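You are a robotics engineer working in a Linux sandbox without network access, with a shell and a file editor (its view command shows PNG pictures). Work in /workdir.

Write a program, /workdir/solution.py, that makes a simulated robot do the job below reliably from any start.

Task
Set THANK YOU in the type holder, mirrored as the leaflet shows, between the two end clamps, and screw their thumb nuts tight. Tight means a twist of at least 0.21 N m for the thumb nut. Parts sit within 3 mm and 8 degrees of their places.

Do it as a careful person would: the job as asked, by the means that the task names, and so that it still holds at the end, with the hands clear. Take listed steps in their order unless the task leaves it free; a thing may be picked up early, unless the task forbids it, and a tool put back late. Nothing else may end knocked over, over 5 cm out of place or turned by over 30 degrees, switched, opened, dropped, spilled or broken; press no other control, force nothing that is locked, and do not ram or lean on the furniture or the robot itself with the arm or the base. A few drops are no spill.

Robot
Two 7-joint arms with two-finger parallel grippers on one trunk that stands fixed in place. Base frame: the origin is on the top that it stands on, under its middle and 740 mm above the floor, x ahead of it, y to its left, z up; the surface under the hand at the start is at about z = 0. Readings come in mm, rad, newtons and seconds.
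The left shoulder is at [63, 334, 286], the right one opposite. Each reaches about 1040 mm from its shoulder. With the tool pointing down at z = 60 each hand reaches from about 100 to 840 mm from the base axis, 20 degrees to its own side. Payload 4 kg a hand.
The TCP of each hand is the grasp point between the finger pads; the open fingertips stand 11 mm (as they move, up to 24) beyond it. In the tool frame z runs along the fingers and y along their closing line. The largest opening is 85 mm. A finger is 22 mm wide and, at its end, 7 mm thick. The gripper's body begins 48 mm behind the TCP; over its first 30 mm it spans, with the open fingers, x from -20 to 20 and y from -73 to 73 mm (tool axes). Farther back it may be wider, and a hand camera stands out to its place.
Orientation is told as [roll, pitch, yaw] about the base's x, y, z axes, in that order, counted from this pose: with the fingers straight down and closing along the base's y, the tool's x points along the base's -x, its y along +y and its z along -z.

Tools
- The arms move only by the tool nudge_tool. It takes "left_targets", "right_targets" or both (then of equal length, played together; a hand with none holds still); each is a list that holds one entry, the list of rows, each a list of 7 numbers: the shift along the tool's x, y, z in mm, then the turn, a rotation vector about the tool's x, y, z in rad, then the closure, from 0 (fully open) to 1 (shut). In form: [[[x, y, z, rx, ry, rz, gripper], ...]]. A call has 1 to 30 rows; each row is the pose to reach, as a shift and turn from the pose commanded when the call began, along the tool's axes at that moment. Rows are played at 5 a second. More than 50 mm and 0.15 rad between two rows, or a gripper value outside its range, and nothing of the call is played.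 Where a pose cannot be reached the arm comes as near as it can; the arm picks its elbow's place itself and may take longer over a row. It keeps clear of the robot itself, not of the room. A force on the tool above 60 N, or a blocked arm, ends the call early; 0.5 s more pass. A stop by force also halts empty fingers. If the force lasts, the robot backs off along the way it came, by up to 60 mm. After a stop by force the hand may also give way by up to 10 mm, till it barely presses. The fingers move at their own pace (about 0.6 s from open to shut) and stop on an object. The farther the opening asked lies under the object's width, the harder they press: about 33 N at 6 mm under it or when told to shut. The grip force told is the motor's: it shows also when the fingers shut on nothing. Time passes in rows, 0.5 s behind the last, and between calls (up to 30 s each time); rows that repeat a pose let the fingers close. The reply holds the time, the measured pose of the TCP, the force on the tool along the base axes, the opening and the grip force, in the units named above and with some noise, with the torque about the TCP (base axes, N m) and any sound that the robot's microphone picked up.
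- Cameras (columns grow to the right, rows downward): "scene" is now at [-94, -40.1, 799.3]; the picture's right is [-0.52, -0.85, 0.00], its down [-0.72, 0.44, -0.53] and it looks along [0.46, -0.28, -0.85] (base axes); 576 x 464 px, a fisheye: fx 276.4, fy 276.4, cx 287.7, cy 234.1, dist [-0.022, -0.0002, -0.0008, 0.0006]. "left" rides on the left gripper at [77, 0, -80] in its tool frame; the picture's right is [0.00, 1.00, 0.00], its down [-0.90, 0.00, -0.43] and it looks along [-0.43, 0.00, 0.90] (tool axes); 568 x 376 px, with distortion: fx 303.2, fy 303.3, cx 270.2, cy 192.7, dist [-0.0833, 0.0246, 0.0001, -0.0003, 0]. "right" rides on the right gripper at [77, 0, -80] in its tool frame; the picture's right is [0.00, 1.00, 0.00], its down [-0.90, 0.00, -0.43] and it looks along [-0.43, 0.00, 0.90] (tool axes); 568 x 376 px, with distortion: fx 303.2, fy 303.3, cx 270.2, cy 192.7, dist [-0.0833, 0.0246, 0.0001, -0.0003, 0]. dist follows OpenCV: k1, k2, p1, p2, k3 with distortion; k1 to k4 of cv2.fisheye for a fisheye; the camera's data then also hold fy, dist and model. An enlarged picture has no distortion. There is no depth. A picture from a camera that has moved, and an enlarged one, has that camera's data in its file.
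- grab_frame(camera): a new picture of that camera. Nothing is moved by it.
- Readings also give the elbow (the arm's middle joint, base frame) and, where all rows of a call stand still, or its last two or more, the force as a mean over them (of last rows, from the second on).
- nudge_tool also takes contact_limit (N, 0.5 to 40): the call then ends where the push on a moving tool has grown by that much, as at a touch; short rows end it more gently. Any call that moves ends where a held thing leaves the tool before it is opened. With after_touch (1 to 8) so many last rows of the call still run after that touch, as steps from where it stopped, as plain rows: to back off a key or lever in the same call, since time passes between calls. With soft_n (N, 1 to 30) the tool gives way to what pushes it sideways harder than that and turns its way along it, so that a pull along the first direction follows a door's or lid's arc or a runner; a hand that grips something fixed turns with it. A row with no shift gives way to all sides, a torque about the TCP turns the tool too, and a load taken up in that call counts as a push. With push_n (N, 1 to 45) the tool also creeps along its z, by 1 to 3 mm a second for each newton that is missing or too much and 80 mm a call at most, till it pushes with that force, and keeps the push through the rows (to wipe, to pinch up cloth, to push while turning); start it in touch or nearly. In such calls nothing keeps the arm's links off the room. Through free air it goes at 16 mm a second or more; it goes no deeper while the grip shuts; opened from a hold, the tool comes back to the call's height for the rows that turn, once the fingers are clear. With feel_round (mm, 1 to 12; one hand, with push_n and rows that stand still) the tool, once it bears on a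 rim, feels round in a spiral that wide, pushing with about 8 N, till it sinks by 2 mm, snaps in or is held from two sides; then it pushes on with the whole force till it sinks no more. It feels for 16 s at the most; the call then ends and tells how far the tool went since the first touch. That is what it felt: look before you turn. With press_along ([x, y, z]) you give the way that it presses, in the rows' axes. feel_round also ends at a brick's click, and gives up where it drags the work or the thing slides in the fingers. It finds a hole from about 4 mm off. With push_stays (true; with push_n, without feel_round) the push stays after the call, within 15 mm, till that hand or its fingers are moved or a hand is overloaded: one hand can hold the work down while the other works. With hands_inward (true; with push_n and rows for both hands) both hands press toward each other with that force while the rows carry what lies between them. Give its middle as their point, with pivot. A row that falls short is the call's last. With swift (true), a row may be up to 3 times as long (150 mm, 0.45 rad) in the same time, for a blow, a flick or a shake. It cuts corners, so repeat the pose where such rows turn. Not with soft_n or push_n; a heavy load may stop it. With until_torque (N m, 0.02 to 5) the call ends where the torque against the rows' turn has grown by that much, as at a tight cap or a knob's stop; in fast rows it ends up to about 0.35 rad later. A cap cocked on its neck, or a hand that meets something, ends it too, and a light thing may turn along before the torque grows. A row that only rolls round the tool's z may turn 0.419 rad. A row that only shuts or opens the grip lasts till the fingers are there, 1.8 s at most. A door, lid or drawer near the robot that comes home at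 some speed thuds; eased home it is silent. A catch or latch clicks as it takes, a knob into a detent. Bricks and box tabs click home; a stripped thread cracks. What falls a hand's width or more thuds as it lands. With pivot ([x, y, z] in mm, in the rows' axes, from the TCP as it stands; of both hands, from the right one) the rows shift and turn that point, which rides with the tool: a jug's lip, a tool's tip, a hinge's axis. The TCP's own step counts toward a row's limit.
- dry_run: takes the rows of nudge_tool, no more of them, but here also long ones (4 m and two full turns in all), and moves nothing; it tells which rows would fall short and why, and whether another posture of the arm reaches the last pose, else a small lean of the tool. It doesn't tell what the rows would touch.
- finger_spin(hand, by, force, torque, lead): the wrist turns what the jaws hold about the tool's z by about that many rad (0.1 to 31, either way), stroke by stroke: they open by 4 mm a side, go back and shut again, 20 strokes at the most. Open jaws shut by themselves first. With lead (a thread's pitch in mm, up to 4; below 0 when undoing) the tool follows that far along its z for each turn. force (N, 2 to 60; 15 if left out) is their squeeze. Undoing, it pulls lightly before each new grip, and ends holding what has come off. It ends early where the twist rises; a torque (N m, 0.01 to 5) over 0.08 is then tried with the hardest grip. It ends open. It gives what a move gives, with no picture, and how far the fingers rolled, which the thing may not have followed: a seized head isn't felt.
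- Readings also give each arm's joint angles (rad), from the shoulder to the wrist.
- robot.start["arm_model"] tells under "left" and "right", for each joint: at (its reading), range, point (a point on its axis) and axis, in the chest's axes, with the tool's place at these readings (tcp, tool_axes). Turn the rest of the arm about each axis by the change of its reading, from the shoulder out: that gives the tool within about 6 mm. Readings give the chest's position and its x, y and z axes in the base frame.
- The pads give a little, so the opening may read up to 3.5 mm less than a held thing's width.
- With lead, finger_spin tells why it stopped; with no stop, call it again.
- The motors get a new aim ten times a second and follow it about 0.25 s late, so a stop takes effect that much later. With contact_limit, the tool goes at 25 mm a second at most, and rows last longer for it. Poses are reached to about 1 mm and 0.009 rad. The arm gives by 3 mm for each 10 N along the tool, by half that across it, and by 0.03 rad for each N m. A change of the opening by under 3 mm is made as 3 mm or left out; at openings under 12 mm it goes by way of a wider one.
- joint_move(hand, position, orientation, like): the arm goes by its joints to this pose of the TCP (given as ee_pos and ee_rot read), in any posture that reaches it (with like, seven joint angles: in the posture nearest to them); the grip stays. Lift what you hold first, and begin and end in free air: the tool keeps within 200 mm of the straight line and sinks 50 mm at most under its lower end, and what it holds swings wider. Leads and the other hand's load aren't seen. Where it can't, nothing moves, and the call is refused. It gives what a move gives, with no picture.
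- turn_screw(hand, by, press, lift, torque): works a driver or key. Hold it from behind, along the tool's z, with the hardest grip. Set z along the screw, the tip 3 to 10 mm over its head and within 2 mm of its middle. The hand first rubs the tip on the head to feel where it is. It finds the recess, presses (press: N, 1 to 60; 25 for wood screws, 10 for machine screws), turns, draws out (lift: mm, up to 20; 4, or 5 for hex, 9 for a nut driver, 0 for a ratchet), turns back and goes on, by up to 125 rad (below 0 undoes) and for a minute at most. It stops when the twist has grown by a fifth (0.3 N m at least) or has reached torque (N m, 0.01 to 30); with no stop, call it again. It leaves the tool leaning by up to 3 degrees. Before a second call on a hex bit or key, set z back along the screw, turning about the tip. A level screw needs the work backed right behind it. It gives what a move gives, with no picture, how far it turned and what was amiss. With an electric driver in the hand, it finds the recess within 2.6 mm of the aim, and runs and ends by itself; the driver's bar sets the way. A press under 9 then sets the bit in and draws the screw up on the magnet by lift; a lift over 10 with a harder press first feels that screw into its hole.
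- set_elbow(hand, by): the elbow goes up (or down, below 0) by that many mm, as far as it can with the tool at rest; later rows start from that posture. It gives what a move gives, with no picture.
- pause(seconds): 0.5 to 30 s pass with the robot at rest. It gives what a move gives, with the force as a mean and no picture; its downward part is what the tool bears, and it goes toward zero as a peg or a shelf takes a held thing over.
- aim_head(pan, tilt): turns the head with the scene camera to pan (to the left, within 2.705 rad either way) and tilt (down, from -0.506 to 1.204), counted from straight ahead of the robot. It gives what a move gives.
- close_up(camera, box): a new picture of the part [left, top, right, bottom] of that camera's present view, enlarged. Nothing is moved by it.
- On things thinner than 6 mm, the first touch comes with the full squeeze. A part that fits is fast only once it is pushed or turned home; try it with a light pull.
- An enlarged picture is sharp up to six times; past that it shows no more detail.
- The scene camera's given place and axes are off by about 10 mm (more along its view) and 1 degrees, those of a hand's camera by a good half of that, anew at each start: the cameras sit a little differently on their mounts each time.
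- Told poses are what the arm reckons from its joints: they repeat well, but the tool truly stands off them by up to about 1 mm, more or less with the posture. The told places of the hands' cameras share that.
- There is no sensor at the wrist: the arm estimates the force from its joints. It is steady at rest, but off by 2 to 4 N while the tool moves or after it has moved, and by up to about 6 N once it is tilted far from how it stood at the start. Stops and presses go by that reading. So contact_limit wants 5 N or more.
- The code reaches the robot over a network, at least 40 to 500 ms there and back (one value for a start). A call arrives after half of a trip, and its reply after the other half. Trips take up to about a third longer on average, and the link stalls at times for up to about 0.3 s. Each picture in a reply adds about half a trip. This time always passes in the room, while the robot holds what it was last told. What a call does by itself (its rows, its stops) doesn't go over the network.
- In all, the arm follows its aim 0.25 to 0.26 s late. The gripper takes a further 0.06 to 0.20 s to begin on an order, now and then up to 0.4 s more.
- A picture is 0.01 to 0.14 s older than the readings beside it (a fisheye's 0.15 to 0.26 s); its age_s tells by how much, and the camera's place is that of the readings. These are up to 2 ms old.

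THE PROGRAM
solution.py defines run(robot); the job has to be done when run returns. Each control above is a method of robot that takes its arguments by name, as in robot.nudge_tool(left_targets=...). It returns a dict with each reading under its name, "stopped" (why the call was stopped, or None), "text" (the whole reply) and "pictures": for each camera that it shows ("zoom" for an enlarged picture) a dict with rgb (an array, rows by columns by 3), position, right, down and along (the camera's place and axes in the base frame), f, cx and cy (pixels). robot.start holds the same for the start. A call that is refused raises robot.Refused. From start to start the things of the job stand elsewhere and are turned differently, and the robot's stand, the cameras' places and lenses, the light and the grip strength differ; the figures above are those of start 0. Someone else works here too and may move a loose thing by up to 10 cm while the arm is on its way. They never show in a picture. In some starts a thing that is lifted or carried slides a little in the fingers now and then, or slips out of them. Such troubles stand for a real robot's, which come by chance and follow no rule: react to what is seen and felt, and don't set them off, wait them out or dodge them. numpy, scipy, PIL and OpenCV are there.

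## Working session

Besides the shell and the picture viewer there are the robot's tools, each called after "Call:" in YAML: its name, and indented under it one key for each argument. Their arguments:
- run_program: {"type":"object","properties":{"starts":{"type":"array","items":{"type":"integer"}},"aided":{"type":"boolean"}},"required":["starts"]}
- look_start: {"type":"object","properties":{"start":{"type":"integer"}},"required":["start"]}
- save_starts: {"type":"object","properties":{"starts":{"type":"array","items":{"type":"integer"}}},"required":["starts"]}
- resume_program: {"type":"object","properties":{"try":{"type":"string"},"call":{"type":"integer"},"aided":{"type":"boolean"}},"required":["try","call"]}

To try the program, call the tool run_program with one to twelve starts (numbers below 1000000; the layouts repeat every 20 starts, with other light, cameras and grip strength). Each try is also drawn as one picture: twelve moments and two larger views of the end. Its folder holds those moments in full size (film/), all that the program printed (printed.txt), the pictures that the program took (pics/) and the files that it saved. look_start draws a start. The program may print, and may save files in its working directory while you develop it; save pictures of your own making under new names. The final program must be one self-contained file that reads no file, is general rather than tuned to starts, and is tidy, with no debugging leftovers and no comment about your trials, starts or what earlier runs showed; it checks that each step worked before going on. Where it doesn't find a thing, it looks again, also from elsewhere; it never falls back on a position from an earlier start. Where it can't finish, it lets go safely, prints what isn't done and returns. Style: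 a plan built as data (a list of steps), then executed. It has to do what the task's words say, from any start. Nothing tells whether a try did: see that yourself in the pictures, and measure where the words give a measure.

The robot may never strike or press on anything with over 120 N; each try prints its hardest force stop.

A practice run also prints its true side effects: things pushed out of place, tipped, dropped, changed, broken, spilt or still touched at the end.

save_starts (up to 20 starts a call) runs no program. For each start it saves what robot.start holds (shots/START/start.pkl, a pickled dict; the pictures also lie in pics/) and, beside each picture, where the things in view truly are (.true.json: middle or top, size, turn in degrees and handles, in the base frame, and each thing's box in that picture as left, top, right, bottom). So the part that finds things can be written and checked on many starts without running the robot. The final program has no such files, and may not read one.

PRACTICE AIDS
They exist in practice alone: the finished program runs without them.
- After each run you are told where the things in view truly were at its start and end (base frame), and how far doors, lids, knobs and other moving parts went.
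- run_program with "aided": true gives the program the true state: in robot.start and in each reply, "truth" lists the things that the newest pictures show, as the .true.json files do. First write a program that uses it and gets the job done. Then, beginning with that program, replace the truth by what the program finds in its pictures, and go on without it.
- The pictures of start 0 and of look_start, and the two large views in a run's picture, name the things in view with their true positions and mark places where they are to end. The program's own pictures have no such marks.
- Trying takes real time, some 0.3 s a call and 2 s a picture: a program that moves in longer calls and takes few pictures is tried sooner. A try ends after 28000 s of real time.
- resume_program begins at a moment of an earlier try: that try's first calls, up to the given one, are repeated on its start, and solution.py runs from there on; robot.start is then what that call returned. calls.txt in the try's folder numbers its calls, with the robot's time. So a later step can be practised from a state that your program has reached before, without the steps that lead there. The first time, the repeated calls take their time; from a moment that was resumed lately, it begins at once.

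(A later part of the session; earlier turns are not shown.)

Call:
run_program:
  starts: [60,61,62,63,64,65,66,67,68,69,70,71]
  aided: true

```text
start 60: the program ran to its end; ended at 580 s after 294 calls; force stops 0; side effects: none; picture: runs/022_start60/film.png
truly, at the start (base frame, mm): letter t block middle [427.0, -95.0, 14.0], turned -58.0 degrees; letter h block middle [298.0, -328.0, 14.0], turned -151.0 degrees; letter a block middle [525.0, -255.0, 14.0], turned -43.0 degrees; letter n block middle [388.0, -63.0, 14.0], turned -153.0 degrees; letter k block middle [476.0, -165.0, 14.0], turned 167.0 degrees; heart block middle [133.0, -184.0, 14.0], turned -84.0 degrees; letter y block middle [378.0, -347.0, 14.0], turned 139.0 degrees; letter o block middle [253.0, 26.0, 14.0], turned 22.0 degrees; letter u block middle [634.0, -362.0, 14.0], turned 137.0 degrees; heart block middle [92.0, -43.0, 14.0], turned -113.0 degrees; end clamp middle [59.0, 102.0, 5.0], turned 118.0 degrees; end clamp middle [582.0, -515.0, 5.0], turned 55.0 degrees; thumb nut middle [164.0, 72.0, 7.0], turned 103.0 degrees; thumb nut middle [774.0, -341.0, 7.0], turned 119.0 degrees; leaflet middle [496.0, 35.0, 133.0], turned -45.0 degrees
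truly, at the end (base frame, mm): letter t block middle [427.0, -95.0, 14.0], turned -58.0 degrees; letter h block middle [298.0, -328.0, 14.0], turned -151.0 degrees; letter a block middle [392.0, -176.0, 26.0], turned -45.0 degrees; letter n block middle [374.0, -158.0, 26.0], turned 136.0 degrees; letter k block middle [357.0, -141.0, 26.0], turned -45.0 degrees; heart block middle [133.0, -184.0, 14.0], turned -84.0 degrees; letter y block middle [378.0, -347.0, 14.0], turned 139.0 degrees; letter o block middle [253.0, 26.0, 14.0], turned 22.0 degrees; letter u block middle [634.0, -362.0, 14.0], turned 137.0 degrees; heart block middle [92.0, -43.0, 14.0], turned -113.0 degrees; end clamp middle [307.0, -133.0, 17.0], turned 135.0 degrees; end clamp middle [434.0, -258.0, 17.0], turned -45.0 degrees; thumb nut middle [300.0, -124.0, 36.0], turned 100.0 degrees; thumb nut middle [441.0, -266.0, 36.0], turned 165.0 degrees; leaflet middle [496.0, 35.0, 133.0], turned -45.0 degrees
68 TESTDROP clamp [-239.   38.   92.]
95 TESTDROP clamp [160.   2.  92.]
151 TESTDROP A [34. 43. 91.]
182 TESTDROP nut [-180.   10.   92.]
210 TESTDROP nut [297. 102.  91.]
end 294 579.4

start 61: the program ran to its end; ended at 706 s after 385 calls; force stops 0; side effects: none; picture: runs/022_start61/film.png
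truly, at the start (base frame, mm): letter t block middle [558.0, -511.0, 14.0], turned -43.0 degrees; letter h block middle [414.0, 126.0, 14.0], turned 176.0 degrees; letter a block middle [231.0, -298.0, 14.0], turned 164.0 degrees; letter n block middle [403.0, 22.0, 14.0], turned 49.0 degrees; letter k block middle [170.0, -256.0, 14.0], turned 129.0 degrees; heart block middle [511.0, 297.0, 14.0], turned 58.0 degrees; letter y block middle [371.0, -354.0, 14.0], turned 92.0 degrees; letter o block middle [146.0, -52.0, 14.0], turned -169.0 degrees; letter u block middle [222.0, -238.0, 14.0], turned 91.0 degrees; heart block middle [238.0, 42.0, 14.0], turned 96.0 degrees; end clamp middle [296.0, 266.0, 5.0], turned 114.0 degrees; end clamp middle [286.0, -493.0, 5.0], turned -74.0 degrees; thumb nut middle [441.0, 216.0, 7.0], turned -88.0 degrees; thumb nut middle [400.0, -523.0, 7.0], turned -26.0 degrees; leaflet middle [560.0, -77.0, 133.0], turned -88.0 degrees
truly, at the end (base frame, mm): letter t block middle [558.0, -511.0, 14.0], turned -43.0 degrees; letter h block middle [414.0, 127.0, 14.0], turned 176.0 degrees; letter a block middle [353.0, -150.0, 26.0], turned -90.0 degrees; letter n block middle [352.0, -126.0, 26.0], turned 91.0 degrees; letter k block middle [352.0, -101.0, 26.0], turned -89.0 degrees; heart block middle [511.0, 297.0, 14.0], turned 58.0 degrees; letter y block middle [371.0, -354.0, 14.0], turned 92.0 degrees; letter o block middle [146.0, -52.0, 14.0], turned -169.0 degrees; letter u block middle [221.0, -240.0, 14.0], turned 87.0 degrees; heart block middle [238.0, 42.0, 14.0], turned 96.0 degrees; end clamp middle [324.0, -61.0, 17.0], turned 90.0 degrees; end clamp middle [324.0, -240.0, 17.0], turned -90.0 degrees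; thumb nut middle [324.0, -250.0, 36.0], turned -138.0 degrees; thumb nut middle [324.0, -50.0, 36.0], turned -4.0 degrees
68 TESTDROP clamp [-100.    0.   91.]
93 TESTDROP clamp [185.  15.  91.]
125 TESTDROP K [ 18. -30.  92.]
261 TESTDROP N [-95.  59.  91.]
312 TESTDROP nut [ 80. 110.  92.]
348 TESTDROP nut [-93.  39. 175.]
end 385 705.9

start 62: the program ran to its end; ended at 601 s after 322 calls; force stops 0; side effects: none; picture: runs/022_start62/film.png
truly, at the start (base frame, mm): letter t block middle [178.0, -289.0, 14.0], turned -98.0 degrees; letter h block middle [423.0, -158.0, 14.0], turned -21.0 degrees; letter a block middle [195.0, -233.0, 14.0], turned -44.0 degrees; letter n block middle [172.0, -52.0, 14.0], turned -134.0 degrees; letter k block middle [114.0, -251.0, 14.0], turned -172.0 degrees; letter y block middle [417.0, -296.0, 14.0], turned 150.0 degrees; letter o block middle [497.0, 82.0, 14.0], turned -78.0 degrees; letter u block middle [330.0, -494.0, 14.0], turned 137.0 degrees; heart block middle [427.0, 108.0, 14.0], turned 33.0 degrees; end clamp middle [239.0, 266.0, 5.0], turned 54.0 degrees; end clamp middle [237.0, -493.0, 5.0], turned -53.0 degrees; thumb nut middle [363.0, 99.0, 7.0], turned 157.0 degrees; thumb nut middle [518.0, -484.0, 7.0], turned -109.0 degrees; leaflet middle [566.0, -181.0, 133.0], turned -90.0 degrees
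truly, at the end (base frame, mm): letter t block middle [178.0, -289.0, 14.0], turned -98.0 degrees; letter h block middle [423.0, -158.0, 14.0], turned -21.0 degrees; letter a block middle [353.0, -150.0, 26.0], turned -90.0 degrees; letter n block middle [353.0, -125.0, 26.0], turned -90.0 degrees; letter k block middle [353.0, -101.0, 26.0], turned -90.0 degrees; heart block middle [87.0, -24.0, 14.0], turned -57.0 degrees; letter y block middle [417.0, -296.0, 14.0], turned 150.0 degrees; letter o block middle [497.0, 82.0, 14.0], turned -78.0 degrees; letter u block middle [330.0, -494.0, 14.0], turned 137.0 degrees; heart block middle [427.0, 108.0, 14.0], turned 33.0 degrees; end clamp middle [324.0, -60.0, 17.0], turned 90.0 degrees; end clamp middle [324.0, -239.0, 17.0], turned -90.0 degrees; thumb nut middle [324.0, -50.0, 36.0], turned 171.0 degrees; thumb nut middle [324.0, -250.0, 36.0], turned -37.0 degrees
70 TESTDROP clamp [-241.   -3.   93.]
125 TESTDROP K [  26. -188.   92.]
199 TESTDROP A [ 32. -21.  92.]
221 Setback: the left arm cannot go the way that was planned.
266 TESTDROP nut [-138.   16.   92.]
296 TESTDROP nut [226.  84. 168.]
end 322 601.1

start 63: the program ran to its end; ended at 730 s after 370 calls; force stops 0; side effects: none; picture: runs/022_start63/film.png
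truly, at the start (base frame, mm): letter t block middle [347.0, -140.0, 14.0], turned 12.0 degrees; letter h block middle [272.0, 457.0, 14.0], turned -172.0 degrees; letter a block middle [236.0, -167.0, 14.0], turned -31.0 degrees; letter n block middle [169.0, 346.0, 14.0], turned -40.0 degrees; letter k block middle [216.0, 153.0, 14.0], turned -61.0 degrees; heart block middle [402.0, 698.0, 14.0], turned 5.0 degrees; letter y block middle [445.0, 267.0, 14.0], turned -23.0 degrees; letter u block middle [442.0, 6.0, 14.0], turned 130.0 degrees; heart block middle [337.0, 463.0, 14.0], turned 160.0 degrees; end clamp middle [218.0, 605.0, 5.0], turned 74.0 degrees; end clamp middle [301.0, -6.0, 5.0], turned -66.0 degrees; thumb nut middle [446.0, 540.0, 7.0], turned 73.0 degrees; thumb nut middle [423.0, -119.0, 7.0], turned 56.0 degrees; leaflet middle [592.0, 268.0, 133.0], turned -88.0 degrees
truly, at the end (base frame, mm): letter t block middle [347.0, -140.0, 14.0], turned 12.0 degrees; letter h block middle [272.0, 456.0, 14.0], turned -173.0 degrees; letter a block middle [352.0, 248.0, 26.0], turned -90.0 degrees; letter n block middle [353.0, 275.0, 26.0], turned -90.0 degrees; letter k block middle [352.0, 299.0, 26.0], turned -90.0 degrees; heart block middle [402.0, 698.0, 14.0], turned 5.0 degrees; letter y block middle [445.0, 267.0, 14.0], turned -23.0 degrees; letter o block middle [151.0, 419.0, 14.0], turned -79.0 degrees; letter u block middle [442.0, 6.0, 14.0], turned 130.0 degrees; heart block middle [346.0, 479.0, 14.0], turned 140.0 degrees; end clamp middle [324.0, 161.0, 17.0], turned -91.0 degrees; end clamp middle [323.0, 340.0, 17.0], turned 90.0 degrees; thumb nut middle [324.0, 350.0, 36.0], turned 72.0 degrees; thumb nut middle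 [324.0, 150.0, 36.0], turned 49.0 degrees
72 TESTDROP clamp [-133.    3.   92.]
106 Setback: the fingers did not get hold of the clamp.
132 Setback: the fingers did not get hold of the clamp.
142 Setback: the fingers did not get hold of the clamp.
167 Setback: the spot on the table is taken.
257 TESTDROP A [27. 38. 92.]
311 TESTDROP nut [-100.   -0.   92.]
336 TESTDROP nut [204.  58.  92.]
end 370 730.3

start 64: the program ran to its end; ended at 477 s after 288 calls; force stops 0; side effects: none; picture: runs/022_start64/film.png
truly, at the start (base frame, mm): letter t block middle [514.0, -547.0, 14.0], turned -102.0 degrees; letter h block middle [512.0, -189.0, 14.0], turned -141.0 degrees; letter a block middle [601.0, -404.0, 14.0], turned -21.0 degrees; letter n block middle [483.0, -396.0, 14.0], turned -82.0 degrees; letter k block middle [304.0, -385.0, 14.0], turned -59.0 degrees; heart block middle [224.0, -123.0, 14.0], turned 58.0 degrees; letter y block middle [402.0, -500.0, 14.0], turned -91.0 degrees; letter o block middle [345.0, -71.0, 14.0], turned -13.0 degrees; letter u block middle [569.0, -318.0, 14.0], turned 134.0 degrees; heart block middle [152.0, -139.0, 14.0], turned 171.0 degrees; end clamp middle [210.0, 7.0, 5.0], turned 132.0 degrees; end clamp middle [641.0, -526.0, 5.0], turned -35.0 degrees; thumb nut middle [271.0, 144.0, 7.0], turned -156.0 degrees; thumb nut middle [801.0, -410.0, 7.0], turned -23.0 degrees; leaflet middle [596.0, -41.0, 133.0], turned -45.0 degrees
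truly, at the end (base frame, mm): letter t block middle [514.0, -547.0, 14.0], turned -102.0 degrees; letter h block middle [512.0, -189.0, 14.0], turned -141.0 degrees; letter a block middle [426.0, -211.0, 26.0], turned -45.0 degrees; letter n block middle [409.0, -194.0, 26.0], turned -45.0 degrees; letter k block middle [391.0, -176.0, 26.0], turned -45.0 degrees; heart block middle [224.0, -123.0, 14.0], turned 58.0 degrees; letter y block middle [402.0, -500.0, 14.0], turned -91.0 degrees; letter o block middle [345.0, -71.0, 14.0], turned -13.0 degrees; letter u block middle [569.0, -318.0, 14.0], turned 134.0 degrees; heart block middle [152.0, -139.0, 14.0], turned 171.0 degrees; end clamp middle [342.0, -168.0, 17.0], turned 135.0 degrees; end clamp middle [470.0, -294.0, 17.0], turned -45.0 degrees; thumb nut middle [335.0, -160.0, 36.0], turned -148.0 degrees; thumb nut middle [477.0, -301.0, 36.0], turned 76.0 degrees; leaflet middle [596.0, -41.0, 133.0], turned -45.0 degrees
67 TESTDROP clamp [-144.    4.   91.]
105 Setback: the fingers did not get hold of the K.
142 TESTDROP N [-25.  28.  92.]
224 TESTDROP nut [-156.   60.   92.]
249 TESTDROP nut [283. 106.  91.]
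end 288 476.6

start 65: the program ran to its end; ended at 400 s after 234 calls; force stops 0; side effects: none; picture: runs/022_start65/film.png
truly, at the start (base frame, mm): letter t block middle [308.0, -265.0, 14.0], turned -82.0 degrees; letter h block middle [703.0, 309.0, 14.0], turned 53.0 degrees; letter a block middle [289.0, -55.0, 14.0], turned -20.0 degrees; letter n block middle [540.0, 201.0, 14.0], turned 40.0 degrees; letter k block middle [170.0, 85.0, 14.0], turned 61.0 degrees; heart block middle [479.0, 145.0, 14.0], turned -74.0 degrees; letter y block middle [11.0, 171.0, 14.0], turned -144.0 degrees; letter o block middle [572.0, 248.0, 14.0], turned 54.0 degrees; letter u block middle [321.0, 1.0, 14.0], turned 28.0 degrees; heart block middle [393.0, 332.0, 14.0], turned -26.0 degrees; end clamp middle [502.0, 438.0, 5.0], turned 127.0 degrees; end clamp middle [92.0, -95.0, 5.0], turned -108.0 degrees; thumb nut middle [688.0, 398.0, 7.0], turned 155.0 degrees; thumb nut middle [184.0, -40.0, 7.0], turned 169.0 degrees; leaflet middle [525.0, -30.0, 133.0], turned -135.0 degrees
truly, at the end (base frame, mm): letter t block middle [308.0, -265.0, 14.0], turned -82.0 degrees; letter h block middle [703.0, 309.0, 14.0], turned 53.0 degrees; letter a block middle [354.0, 139.0, 26.0], turned -136.0 degrees; letter n block middle [372.0, 156.0, 26.0], turned 44.0 degrees; letter k block middle [390.0, 174.0, 26.0], turned -135.0 degrees; heart block middle [479.0, 145.0, 14.0], turned -74.0 degrees; letter y block middle [11.0, 171.0, 14.0], turned -144.0 degrees; letter o block middle [572.0, 248.0, 14.0], turned 54.0 degrees; letter u block middle [321.0, 1.0, 14.0], turned 28.0 degrees; heart block middle [393.0, 332.0, 14.0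], turned -26.0 degrees; end clamp middle [398.0, 224.0, 17.0], turned 45.0 degrees; end clamp middle [272.0, 96.0, 17.0], turned -135.0 degrees; thumb nut middle [264.0, 89.0, 36.0], turned 153.0 degrees; thumb nut middle [406.0, 231.0, 36.0], turned 178.0 degrees; leaflet middle [525.0, -30.0, 133.0], turned -135.0 degrees
68 TESTDROP clamp [-199.  -21.   92.]
109 Setback: the K does not sit in the fingers as it should.
138 TESTDROP N [-108.   87.   92.]
148 Setback: the fingers did not get hold of the N.
end 234 399.9

start 66: the program ran to its end; ended at 954 s after 427 calls; force stops 0; side effects: none; picture: runs/022_start66/film.png
truly, at the start (base frame, mm): letter t block middle [394.0, -374.0, 14.0], turned 144.0 degrees; letter h block middle [25.0, -254.0, 14.0], turned -155.0 degrees; letter a block middle [387.0, -59.0, 14.0], turned 1.0 degrees; letter n block middle [485.0, -139.0, 14.0], turned 66.0 degrees; letter k block middle [245.0, -325.0, 14.0], turned -121.0 degrees; heart block middle [105.0, 151.0, 14.0], turned 161.0 degrees; letter y block middle [471.0, -345.0, 14.0], turned -24.0 degrees; letter o block middle [127.0, -100.0, 14.0], turned -144.0 degrees; letter u block middle [681.0, -344.0, 14.0], turned -133.0 degrees; heart block middle [253.0, 84.0, 14.0], turned 157.0 degrees; end clamp middle [144.0, 33.0, 5.0], turned 124.0 degrees; end clamp middle [558.0, -514.0, 5.0], turned -74.0 degrees; thumb nut middle [145.0, 241.0, 7.0], turned 153.0 degrees; thumb nut middle [559.0, -360.0, 7.0], turned 176.0 degrees; leaflet middle [543.0, 16.0, 133.0], turned -47.0 degrees
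truly, at the end (base frame, mm): letter t block middle [394.0, -374.0, 14.0], turned 144.0 degrees; letter h block middle [25.0, -254.0, 14.0], turned -155.0 degrees; letter a block middle [355.0, -140.0, 26.0], turned -45.0 degrees; letter n block middle [338.0, -122.0, 26.0], turned 135.0 degrees; letter k block middle [321.0, -105.0, 26.0], turned -45.0 degrees; heart block middle [105.0, 151.0, 14.0], turned 161.0 degrees; letter y block middle [471.0, -345.0, 14.0], turned -24.0 degrees; letter o block middle [127.0, -100.0, 14.0], turned -144.0 degrees; letter u block middle [681.0, -344.0, 14.0], turned -133.0 degrees; heart block middle [253.0, 84.0, 14.0], turned 157.0 degrees; end clamp middle [398.0, -223.0, 17.0], turned -45.0 degrees; end clamp middle [272.0, -96.0, 17.0], turned 135.0 degrees; thumb nut middle [264.0, -89.0, 36.0], turned -118.0 degrees; thumb nut middle [543.0, -155.0, 7.0], turned 44.0 degrees; leaflet middle [543.0, 16.0, 133.0], turned -47.0 degrees
66 SLIP right [560.5, -524.1, 92.9]
66 Setback: the right arm did not get through: stopped in row 2 (right hand): the held thing left the t
82 TESTDROP clamp [38. 52. 91.]
190 TESTDROP nut [-12.  45.  92.]
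224 Setback: the fingers did not get hold of the nut.
244 Setback: there is no way to take the nut.
258 Setback: there is no way to take the nut.
274 Setback: there is no way to take the nut.
286 Setback: there is no way to take the nut.
298 Setback: there is no way to take the nut.
310 Setback: there is no way to take the nut.
322 Setback: there is no way to take the nut.
334 Setback: there is no way to take the nut.
346 Setback: there is no way to take the nut.
358 Setback: there is no way to take the nut.
370 Setback: there is no way to take the nut.
385 Setback: there is no way to take the nut.
399 Setback: there is no way to take the nut.
421 Setback: there is no way to take the nut.
end 427 953.7

start 67: the program ran to its end; ended at 640 s after 370 calls; force stops 0; side effects: none; picture: runs/022_start67/film.png
truly, at the start (base frame, mm): letter t block middle [299.0, 378.0, 14.0], turned 25.0 degrees; letter h block middle [366.0, 353.0, 14.0], turned -88.0 degrees; letter a block middle [236.0, 62.0, 14.0], turned 113.0 degrees; letter n block middle [374.0, 505.0, 14.0], turned -43.0 degrees; letter k block middle [499.0, 191.0, 14.0], turned -154.0 degrees; heart block middle [610.0, 423.0, 14.0], turned 124.0 degrees; letter y block middle [109.0, -102.0, 14.0], turned 18.0 degrees; letter o block middle [542.0, 367.0, 14.0], turned 29.0 degrees; letter u block middle [97.0, 194.0, 14.0], turned 124.0 degrees; heart block middle [801.0, 275.0, 14.0], turned 85.0 degrees; end clamp middle [581.0, 620.0, 5.0], turned 49.0 degrees; end clamp middle [164.0, 10.0, 5.0], turned 57.0 degrees; thumb nut middle [663.0, 376.0, 7.0], turned 3.0 degrees; thumb nut middle [311.0, -111.0, 7.0], turned -159.0 degrees; leaflet middle [556.0,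 27.0, 133.0], turned -140.0 degrees
truly, at the end (base frame, mm): letter t block middle [299.0, 378.0, 14.0], turned 25.0 degrees; letter h block middle [366.0, 353.0, 14.0], turned -88.0 degrees; letter a block middle [426.0, 211.0, 26.0], turned -135.0 degrees; letter n block middle [443.0, 228.0, 26.0], turned 45.0 degrees; letter k block middle [460.0, 244.0, 26.0], turned -135.0 degrees; heart block middle [610.0, 423.0, 14.0], turned 124.0 degrees; letter y block middle [109.0, -102.0, 14.0], turned 18.0 degrees; letter o block middle [542.0, 367.0, 14.0], turned 29.0 degrees; letter u block middle [97.0, 194.0, 14.0], turned 124.0 degrees; heart block middle [801.0, 275.0, 14.0], turned 85.0 degrees; end clamp middle [470.0, 294.0, 17.0], turned 45.0 degrees; end clamp middle [342.0, 168.0, 17.0], turned -135.0 degrees; thumb nut middle [335.0, 160.0, 36.0], turned -166.0 degrees; thumb nut middle [477.0, 301.0, 36.0], turned 12.0 degrees
63 TESTDROP clamp [144.  54.  92.]
156 TESTDROP A [40. 16. 92.]
224 SLIP left [662.5, 376.2, 91.8]
224 Setback: the left arm did not get through: stopped in row 2 (left hand): the held thing left the too
236 TESTDROP nut [-134.   20.   92.]
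274 TESTDROP nut [-226.   33.   92.]
287 SLIP left [589.0, 318.9, 27.4]
288 Setback: the fingers did not get hold of the nut.
end 370 640.3

start 68: the program ran to its end; ended at 1312 s after 645 calls; force stops 0; side effects: none; picture: runs/022_start68/film.png
truly, at the start (base frame, mm): letter t block middle [539.0, -185.0, 14.0], turned 21.0 degrees; letter h block middle [111.0, 25.0, 14.0], turned -154.0 degrees; letter a block middle [184.0, -216.0, 14.0], turned 74.0 degrees; letter n block middle [111.0, -67.0, 14.0], turned 133.0 degrees; letter k block middle [269.0, -383.0, 14.0], turned -23.0 degrees; heart block middle [216.0, 153.0, 14.0], turned 8.0 degrees; letter y block middle [624.0, -385.0, 14.0], turned 123.0 degrees; letter o block middle [83.0, -156.0, 14.0], turned -11.0 degrees; letter u block middle [516.0, -240.0, 14.0], turned 15.0 degrees; heart block middle [271.0, 62.0, 14.0], turned 117.0 degrees; end clamp middle [-40.0, 102.0, 5.0], turned 120.0 degrees; end clamp middle [490.0, -364.0, 5.0], turned -9.0 degrees; thumb nut middle [-1.0, 249.0, 7.0], turned -99.0 degrees; thumb nut middle [450.0, -227.0, 7.0], turned 41.0 degrees; leaflet middle [454.0, 101.0, 133.0], turned -45.0 degrees
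truly, at the end (base frame, mm): letter t block middle [539.0, -185.0, 14.0], turned 21.0 degrees; letter h block middle [111.0, 25.0, 14.0], turned -154.0 degrees; letter a block middle [285.0, -70.0, 26.0], turned -45.0 degrees; letter n block middle [268.0, -53.0, 26.0], turned 135.0 degrees; letter k block middle [251.0, -35.0, 26.0], turned -45.0 degrees; heart block middle [216.0, 153.0, 14.0], turned 8.0 degrees; letter y block middle [624.0, -385.0, 14.0], turned 123.0 degrees; letter o block middle [83.0, -156.0, 14.0], turned -11.0 degrees; letter u block middle [516.0, -240.0, 14.0], turned 15.0 degrees; heart block middle [271.0, 62.0, 14.0], turned 117.0 degrees; end clamp middle [328.0, -153.0, 17.0], turned -45.0 degrees; end clamp middle [201.0, -25.0, 17.0], turned 135.0 degrees; thumb nut middle [-1.0, 249.0, 7.0], turned -99.0 degrees; thumb nut middle [227.0, -60.0, 29.0], turned 141.0 degrees; leaflet middle [454.0, 101.0, 133.0], turned -45.0 degrees
105 Setback: the fingers did not get hold of the K.
124 TESTDROP K [ 60. -79.  91.]
151 TESTDROP N [-46.  -8.  91.]
183 Setback: the left arm cannot go the way that was planned.
187 Setback: the left arm cannot go the way that was planned.
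195 Setback: the left arm cannot go the way that was planned.
243 TESTDROP A [ 5. 18. 92.]
299 TESTDROP nut [-99.  -1.  92.]
329 Setback: the fingers did not get hold of the nut.
643 Giving up: a nut is not to be found.
end 645 1312.4

start 69: the program ran to its end; ended at 1105 s after 543 calls; force stops 0; side effects: none; picture: runs/022_start69/film.png
truly, at the start (base frame, mm): letter t block middle [254.0, -360.0, 14.0], turned 171.0 degrees; letter h block middle [120.0, -92.0, 14.0], turned -13.0 degrees; letter a block middle [496.0, -322.0, 14.0], turned 96.0 degrees; letter n block middle [271.0, 222.0, 14.0], turned -119.0 degrees; letter k block middle [296.0, -405.0, 14.0], turned 126.0 degrees; heart block middle [163.0, -288.0, 14.0], turned -49.0 degrees; letter y block middle [412.0, -170.0, 14.0], turned -69.0 degrees; letter o block middle [209.0, -79.0, 14.0], turned -140.0 degrees; letter u block middle [473.0, -616.0, 14.0], turned -141.0 degrees; heart block middle [262.0, -59.0, 14.0], turned 69.0 degrees; end clamp middle [68.0, 86.0, 5.0], turned 22.0 degrees; end clamp middle [434.0, -492.0, 5.0], turned -24.0 degrees; thumb nut middle [281.0, 96.0, 7.0], turned 156.0 degrees; thumb nut middle [734.0, -337.0, 7.0], turned 74.0 degrees; leaflet middle [526.0, -84.0, 133.0], turned -47.0 degrees
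truly, at the end (base frame, mm): letter t block middle [254.0, -360.0, 14.0], turned 171.0 degrees; letter h block middle [120.0, -92.0, 14.0], turned -13.0 degrees; letter a block middle [355.0, -210.0, 26.0], turned -45.0 degrees; letter n block middle [338.0, -193.0, 26.0], turned 135.0 degrees; letter k block middle [321.0, -176.0, 26.0], turned -45.0 degrees; heart block middle [163.0, -288.0, 14.0], turned -49.0 degrees; letter y block middle [412.0, -170.0, 14.0], turned -69.0 degrees; letter o block middle [209.0, -79.0, 14.0], turned -140.0 degrees; letter u block middle [473.0, -616.0, 14.0], turned -141.0 degrees; heart block middle [262.0, -59.0, 14.0], turned 69.0 degrees; end clamp middle [398.0, -294.0, 17.0], turned -45.0 degrees; end clamp middle [272.0, -167.0, 17.0], turned 135.0 degrees; thumb nut middle [406.0, -301.0, 36.0], turned 14.0 degrees; thumb nut middle [264.0, -160.0, 36.0], turned 154.0 degrees; leaflet middle [526.0, -84.0, 133.0], turned -47.0 degrees
63 Setback: the fingers did not get hold of the clamp.
92 TESTDROP clamp [-310.  119.  113.]
152 TESTDROP N [-229.  159.  169.]
229 Setback: the left arm cannot go the way that was planned.
266 TESTDROP A [26. 38. 92.]
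321 TESTDROP nut [-160.   56.  118.]
356 Setback: the nut does not sit in the fingers as it should.
476 Setback: the fingers did not get hold of the nut.
end 543 1104.8

start 70: the program ran to its end; ended at 519 s after 292 calls; force stops 0; side effects: none; picture: runs/022_start70/film.png
truly, at the start (base frame, mm): letter t block middle [463.0, -491.0, 14.0], turned -99.0 degrees; letter h block middle [246.0, 69.0, 14.0], turned 5.0 degrees; letter a block middle [424.0, -429.0, 14.0], turned 4.0 degrees; letter n block middle [218.0, -123.0, 14.0], turned -106.0 degrees; letter k block middle [508.0, -190.0, 14.0], turned 129.0 degrees; heart block middle [242.0, -34.0, 14.0], turned 59.0 degrees; letter y block middle [796.0, -335.0, 14.0], turned -64.0 degrees; letter o block middle [325.0, -315.0, 14.0], turned -24.0 degrees; letter u block middle [668.0, -424.0, 14.0], turned 136.0 degrees; heart block middle [437.0, -129.0, 14.0], turned 44.0 degrees; end clamp middle [93.0, -105.0, 5.0], turned 164.0 degrees; end clamp middle [721.0, -511.0, 5.0], turned -69.0 degrees; thumb nut middle [147.0, 118.0, 7.0], turned -35.0 degrees; thumb nut middle [594.0, -479.0, 7.0], turned 8.0 degrees; leaflet middle [581.0, -54.0, 133.0], turned -49.0 degrees
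truly, at the end (base frame, mm): letter h block middle [246.0, 69.0, 14.0], turned 5.0 degrees; letter a block middle [424.0, -209.0, 26.0], turned -45.0 degrees; letter n block middle [408.0, -192.0, 26.0], turned -45.0 degrees; letter k block middle [391.0, -175.0, 26.0], turned -45.0 degrees; heart block middle [242.0, -34.0, 14.0], turned 59.0 degrees; letter o block middle [325.0, -315.0, 14.0], turned -24.0 degrees; letter u block middle [668.0, -424.0, 14.0], turned 136.0 degrees; heart block middle [439.0, -126.0, 14.0], turned 48.0 degrees; end clamp middle [468.0, -294.0, 17.0], turned -45.0 degrees; end clamp middle [342.0, -166.0, 17.0], turned 136.0 degrees; thumb nut middle [387.0, 1.0, 7.0], turned -166.0 degrees; thumb nut middle [335.0, -160.0, 36.0], turned 37.0 degrees; leaflet middle [581.0, -54.0, 133.0], turned -49.0 degrees
68 TESTDROP clamp [-128.  -31.   92.]
126 TESTDROP K [-18.  57.  92.]
158 TESTDROP N [-25.  26.  91.]
243 TESTDROP nut [-190.   53.   92.]
256 SLIP right [317.4, -77.9, 92.1]
256 Setback: the right arm was stopped on its way: stopped in row 4 (right hand): the held thing left th
287 SLIP right [384.1, -36.8, 27.0]
288 Setback: the fingers did not get hold of the nut.
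292 Setback: there is no way to take the nut.
292 Setback: there is no way to take the nut.
292 Setback: there is no way to take the nut.
292 Setback: there is no way to take the nut.
292 Setback: there is no way to take the nut.
292 Setback: there is no way to take the nut.
292 Setback: there is no way to take the nut.
292 Setback: there is no way to take the nut.
292 Setback: there is no way to take the nut.
292 Setback: there is no way to take the nut.
292 Setback: there is no way to take the nut.
292 Setback: there is no way to take the nut.
292 Setback: there is no way to take the nut.
292 Setback: there is no way to take the nut.
292 Setback: there is no way to take the nut.
end 292 518.6

start 71: the program ran to its end; ended at 525 s after 275 calls; force stops 0; side effects: none; picture: runs/022_start71/film.png
truly, at the start (base frame, mm): letter t block middle [167.0, -293.0, 14.0], turned -58.0 degrees; letter h block middle [381.0, -17.0, 14.0], turned 107.0 degrees; letter a block middle [306.0, -512.0, 14.0], turned 108.0 degrees; letter n block middle [247.0, -29.0, 14.0], turned -179.0 degrees; letter k block middle [160.0, -345.0, 14.0], turned -66.0 degrees; heart block middle [211.0, -137.0, 14.0], turned -157.0 degrees; letter y block middle [562.0, -479.0, 14.0], turned 58.0 degrees; letter o block middle [408.0, -97.0, 14.0], turned 54.0 degrees; letter u block middle [248.0, -539.0, 14.0], turned -30.0 degrees; heart block middle [415.0, -236.0, 14.0], turned 99.0 degrees; end clamp middle [154.0, 59.0, 5.0], turned 94.0 degrees; end clamp middle [387.0, -593.0, 5.0], turned 80.0 degrees; thumb nut middle [487.0, 104.0, 7.0], turned -61.0 degrees; thumb nut middle [443.0, -679.0, 7.0], turned -112.0 degrees; leaflet middle [559.0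, -227.0, 133.0], turned -94.0 degrees
truly, at the end (base frame, mm): letter t block middle [167.0, -293.0, 14.0], turned -58.0 degrees; letter h block middle [381.0, -17.0, 14.0], turned 107.0 degrees; letter a block middle [352.0, -250.0, 26.0], turned -90.0 degrees; letter n block middle [353.0, -226.0, 26.0], turned -89.0 degrees; letter k block middle [353.0, -200.0, 26.0], turned -89.0 degrees; heart block middle [211.0, -137.0, 14.0], turned -157.0 degrees; letter y block middle [562.0, -479.0, 14.0], turned 58.0 degrees; letter o block middle [408.0, -97.0, 14.0], turned 54.0 degrees; letter u block middle [248.0, -539.0, 14.0], turned -30.0 degrees; heart block middle [415.0, -236.0, 14.0], turned 99.0 degrees; end clamp middle [323.0, -160.0, 17.0], turned 91.0 degrees; end clamp middle [324.0, -340.0, 17.0], turned -90.0 degrees; thumb nut middle [324.0, -150.0, 36.0], turned -47.0 degrees; thumb nut middle [324.0, -350.0, 36.0], turned -29.0 degrees
99 Setback: the fingers did not get hold of the K.
144 TESTDROP N [-108.  -17.   92.]
181 TESTDROP A [77. 40. 92.]
234 TESTDROP nut [-246.   41.  142.]
end 275 524.6
```

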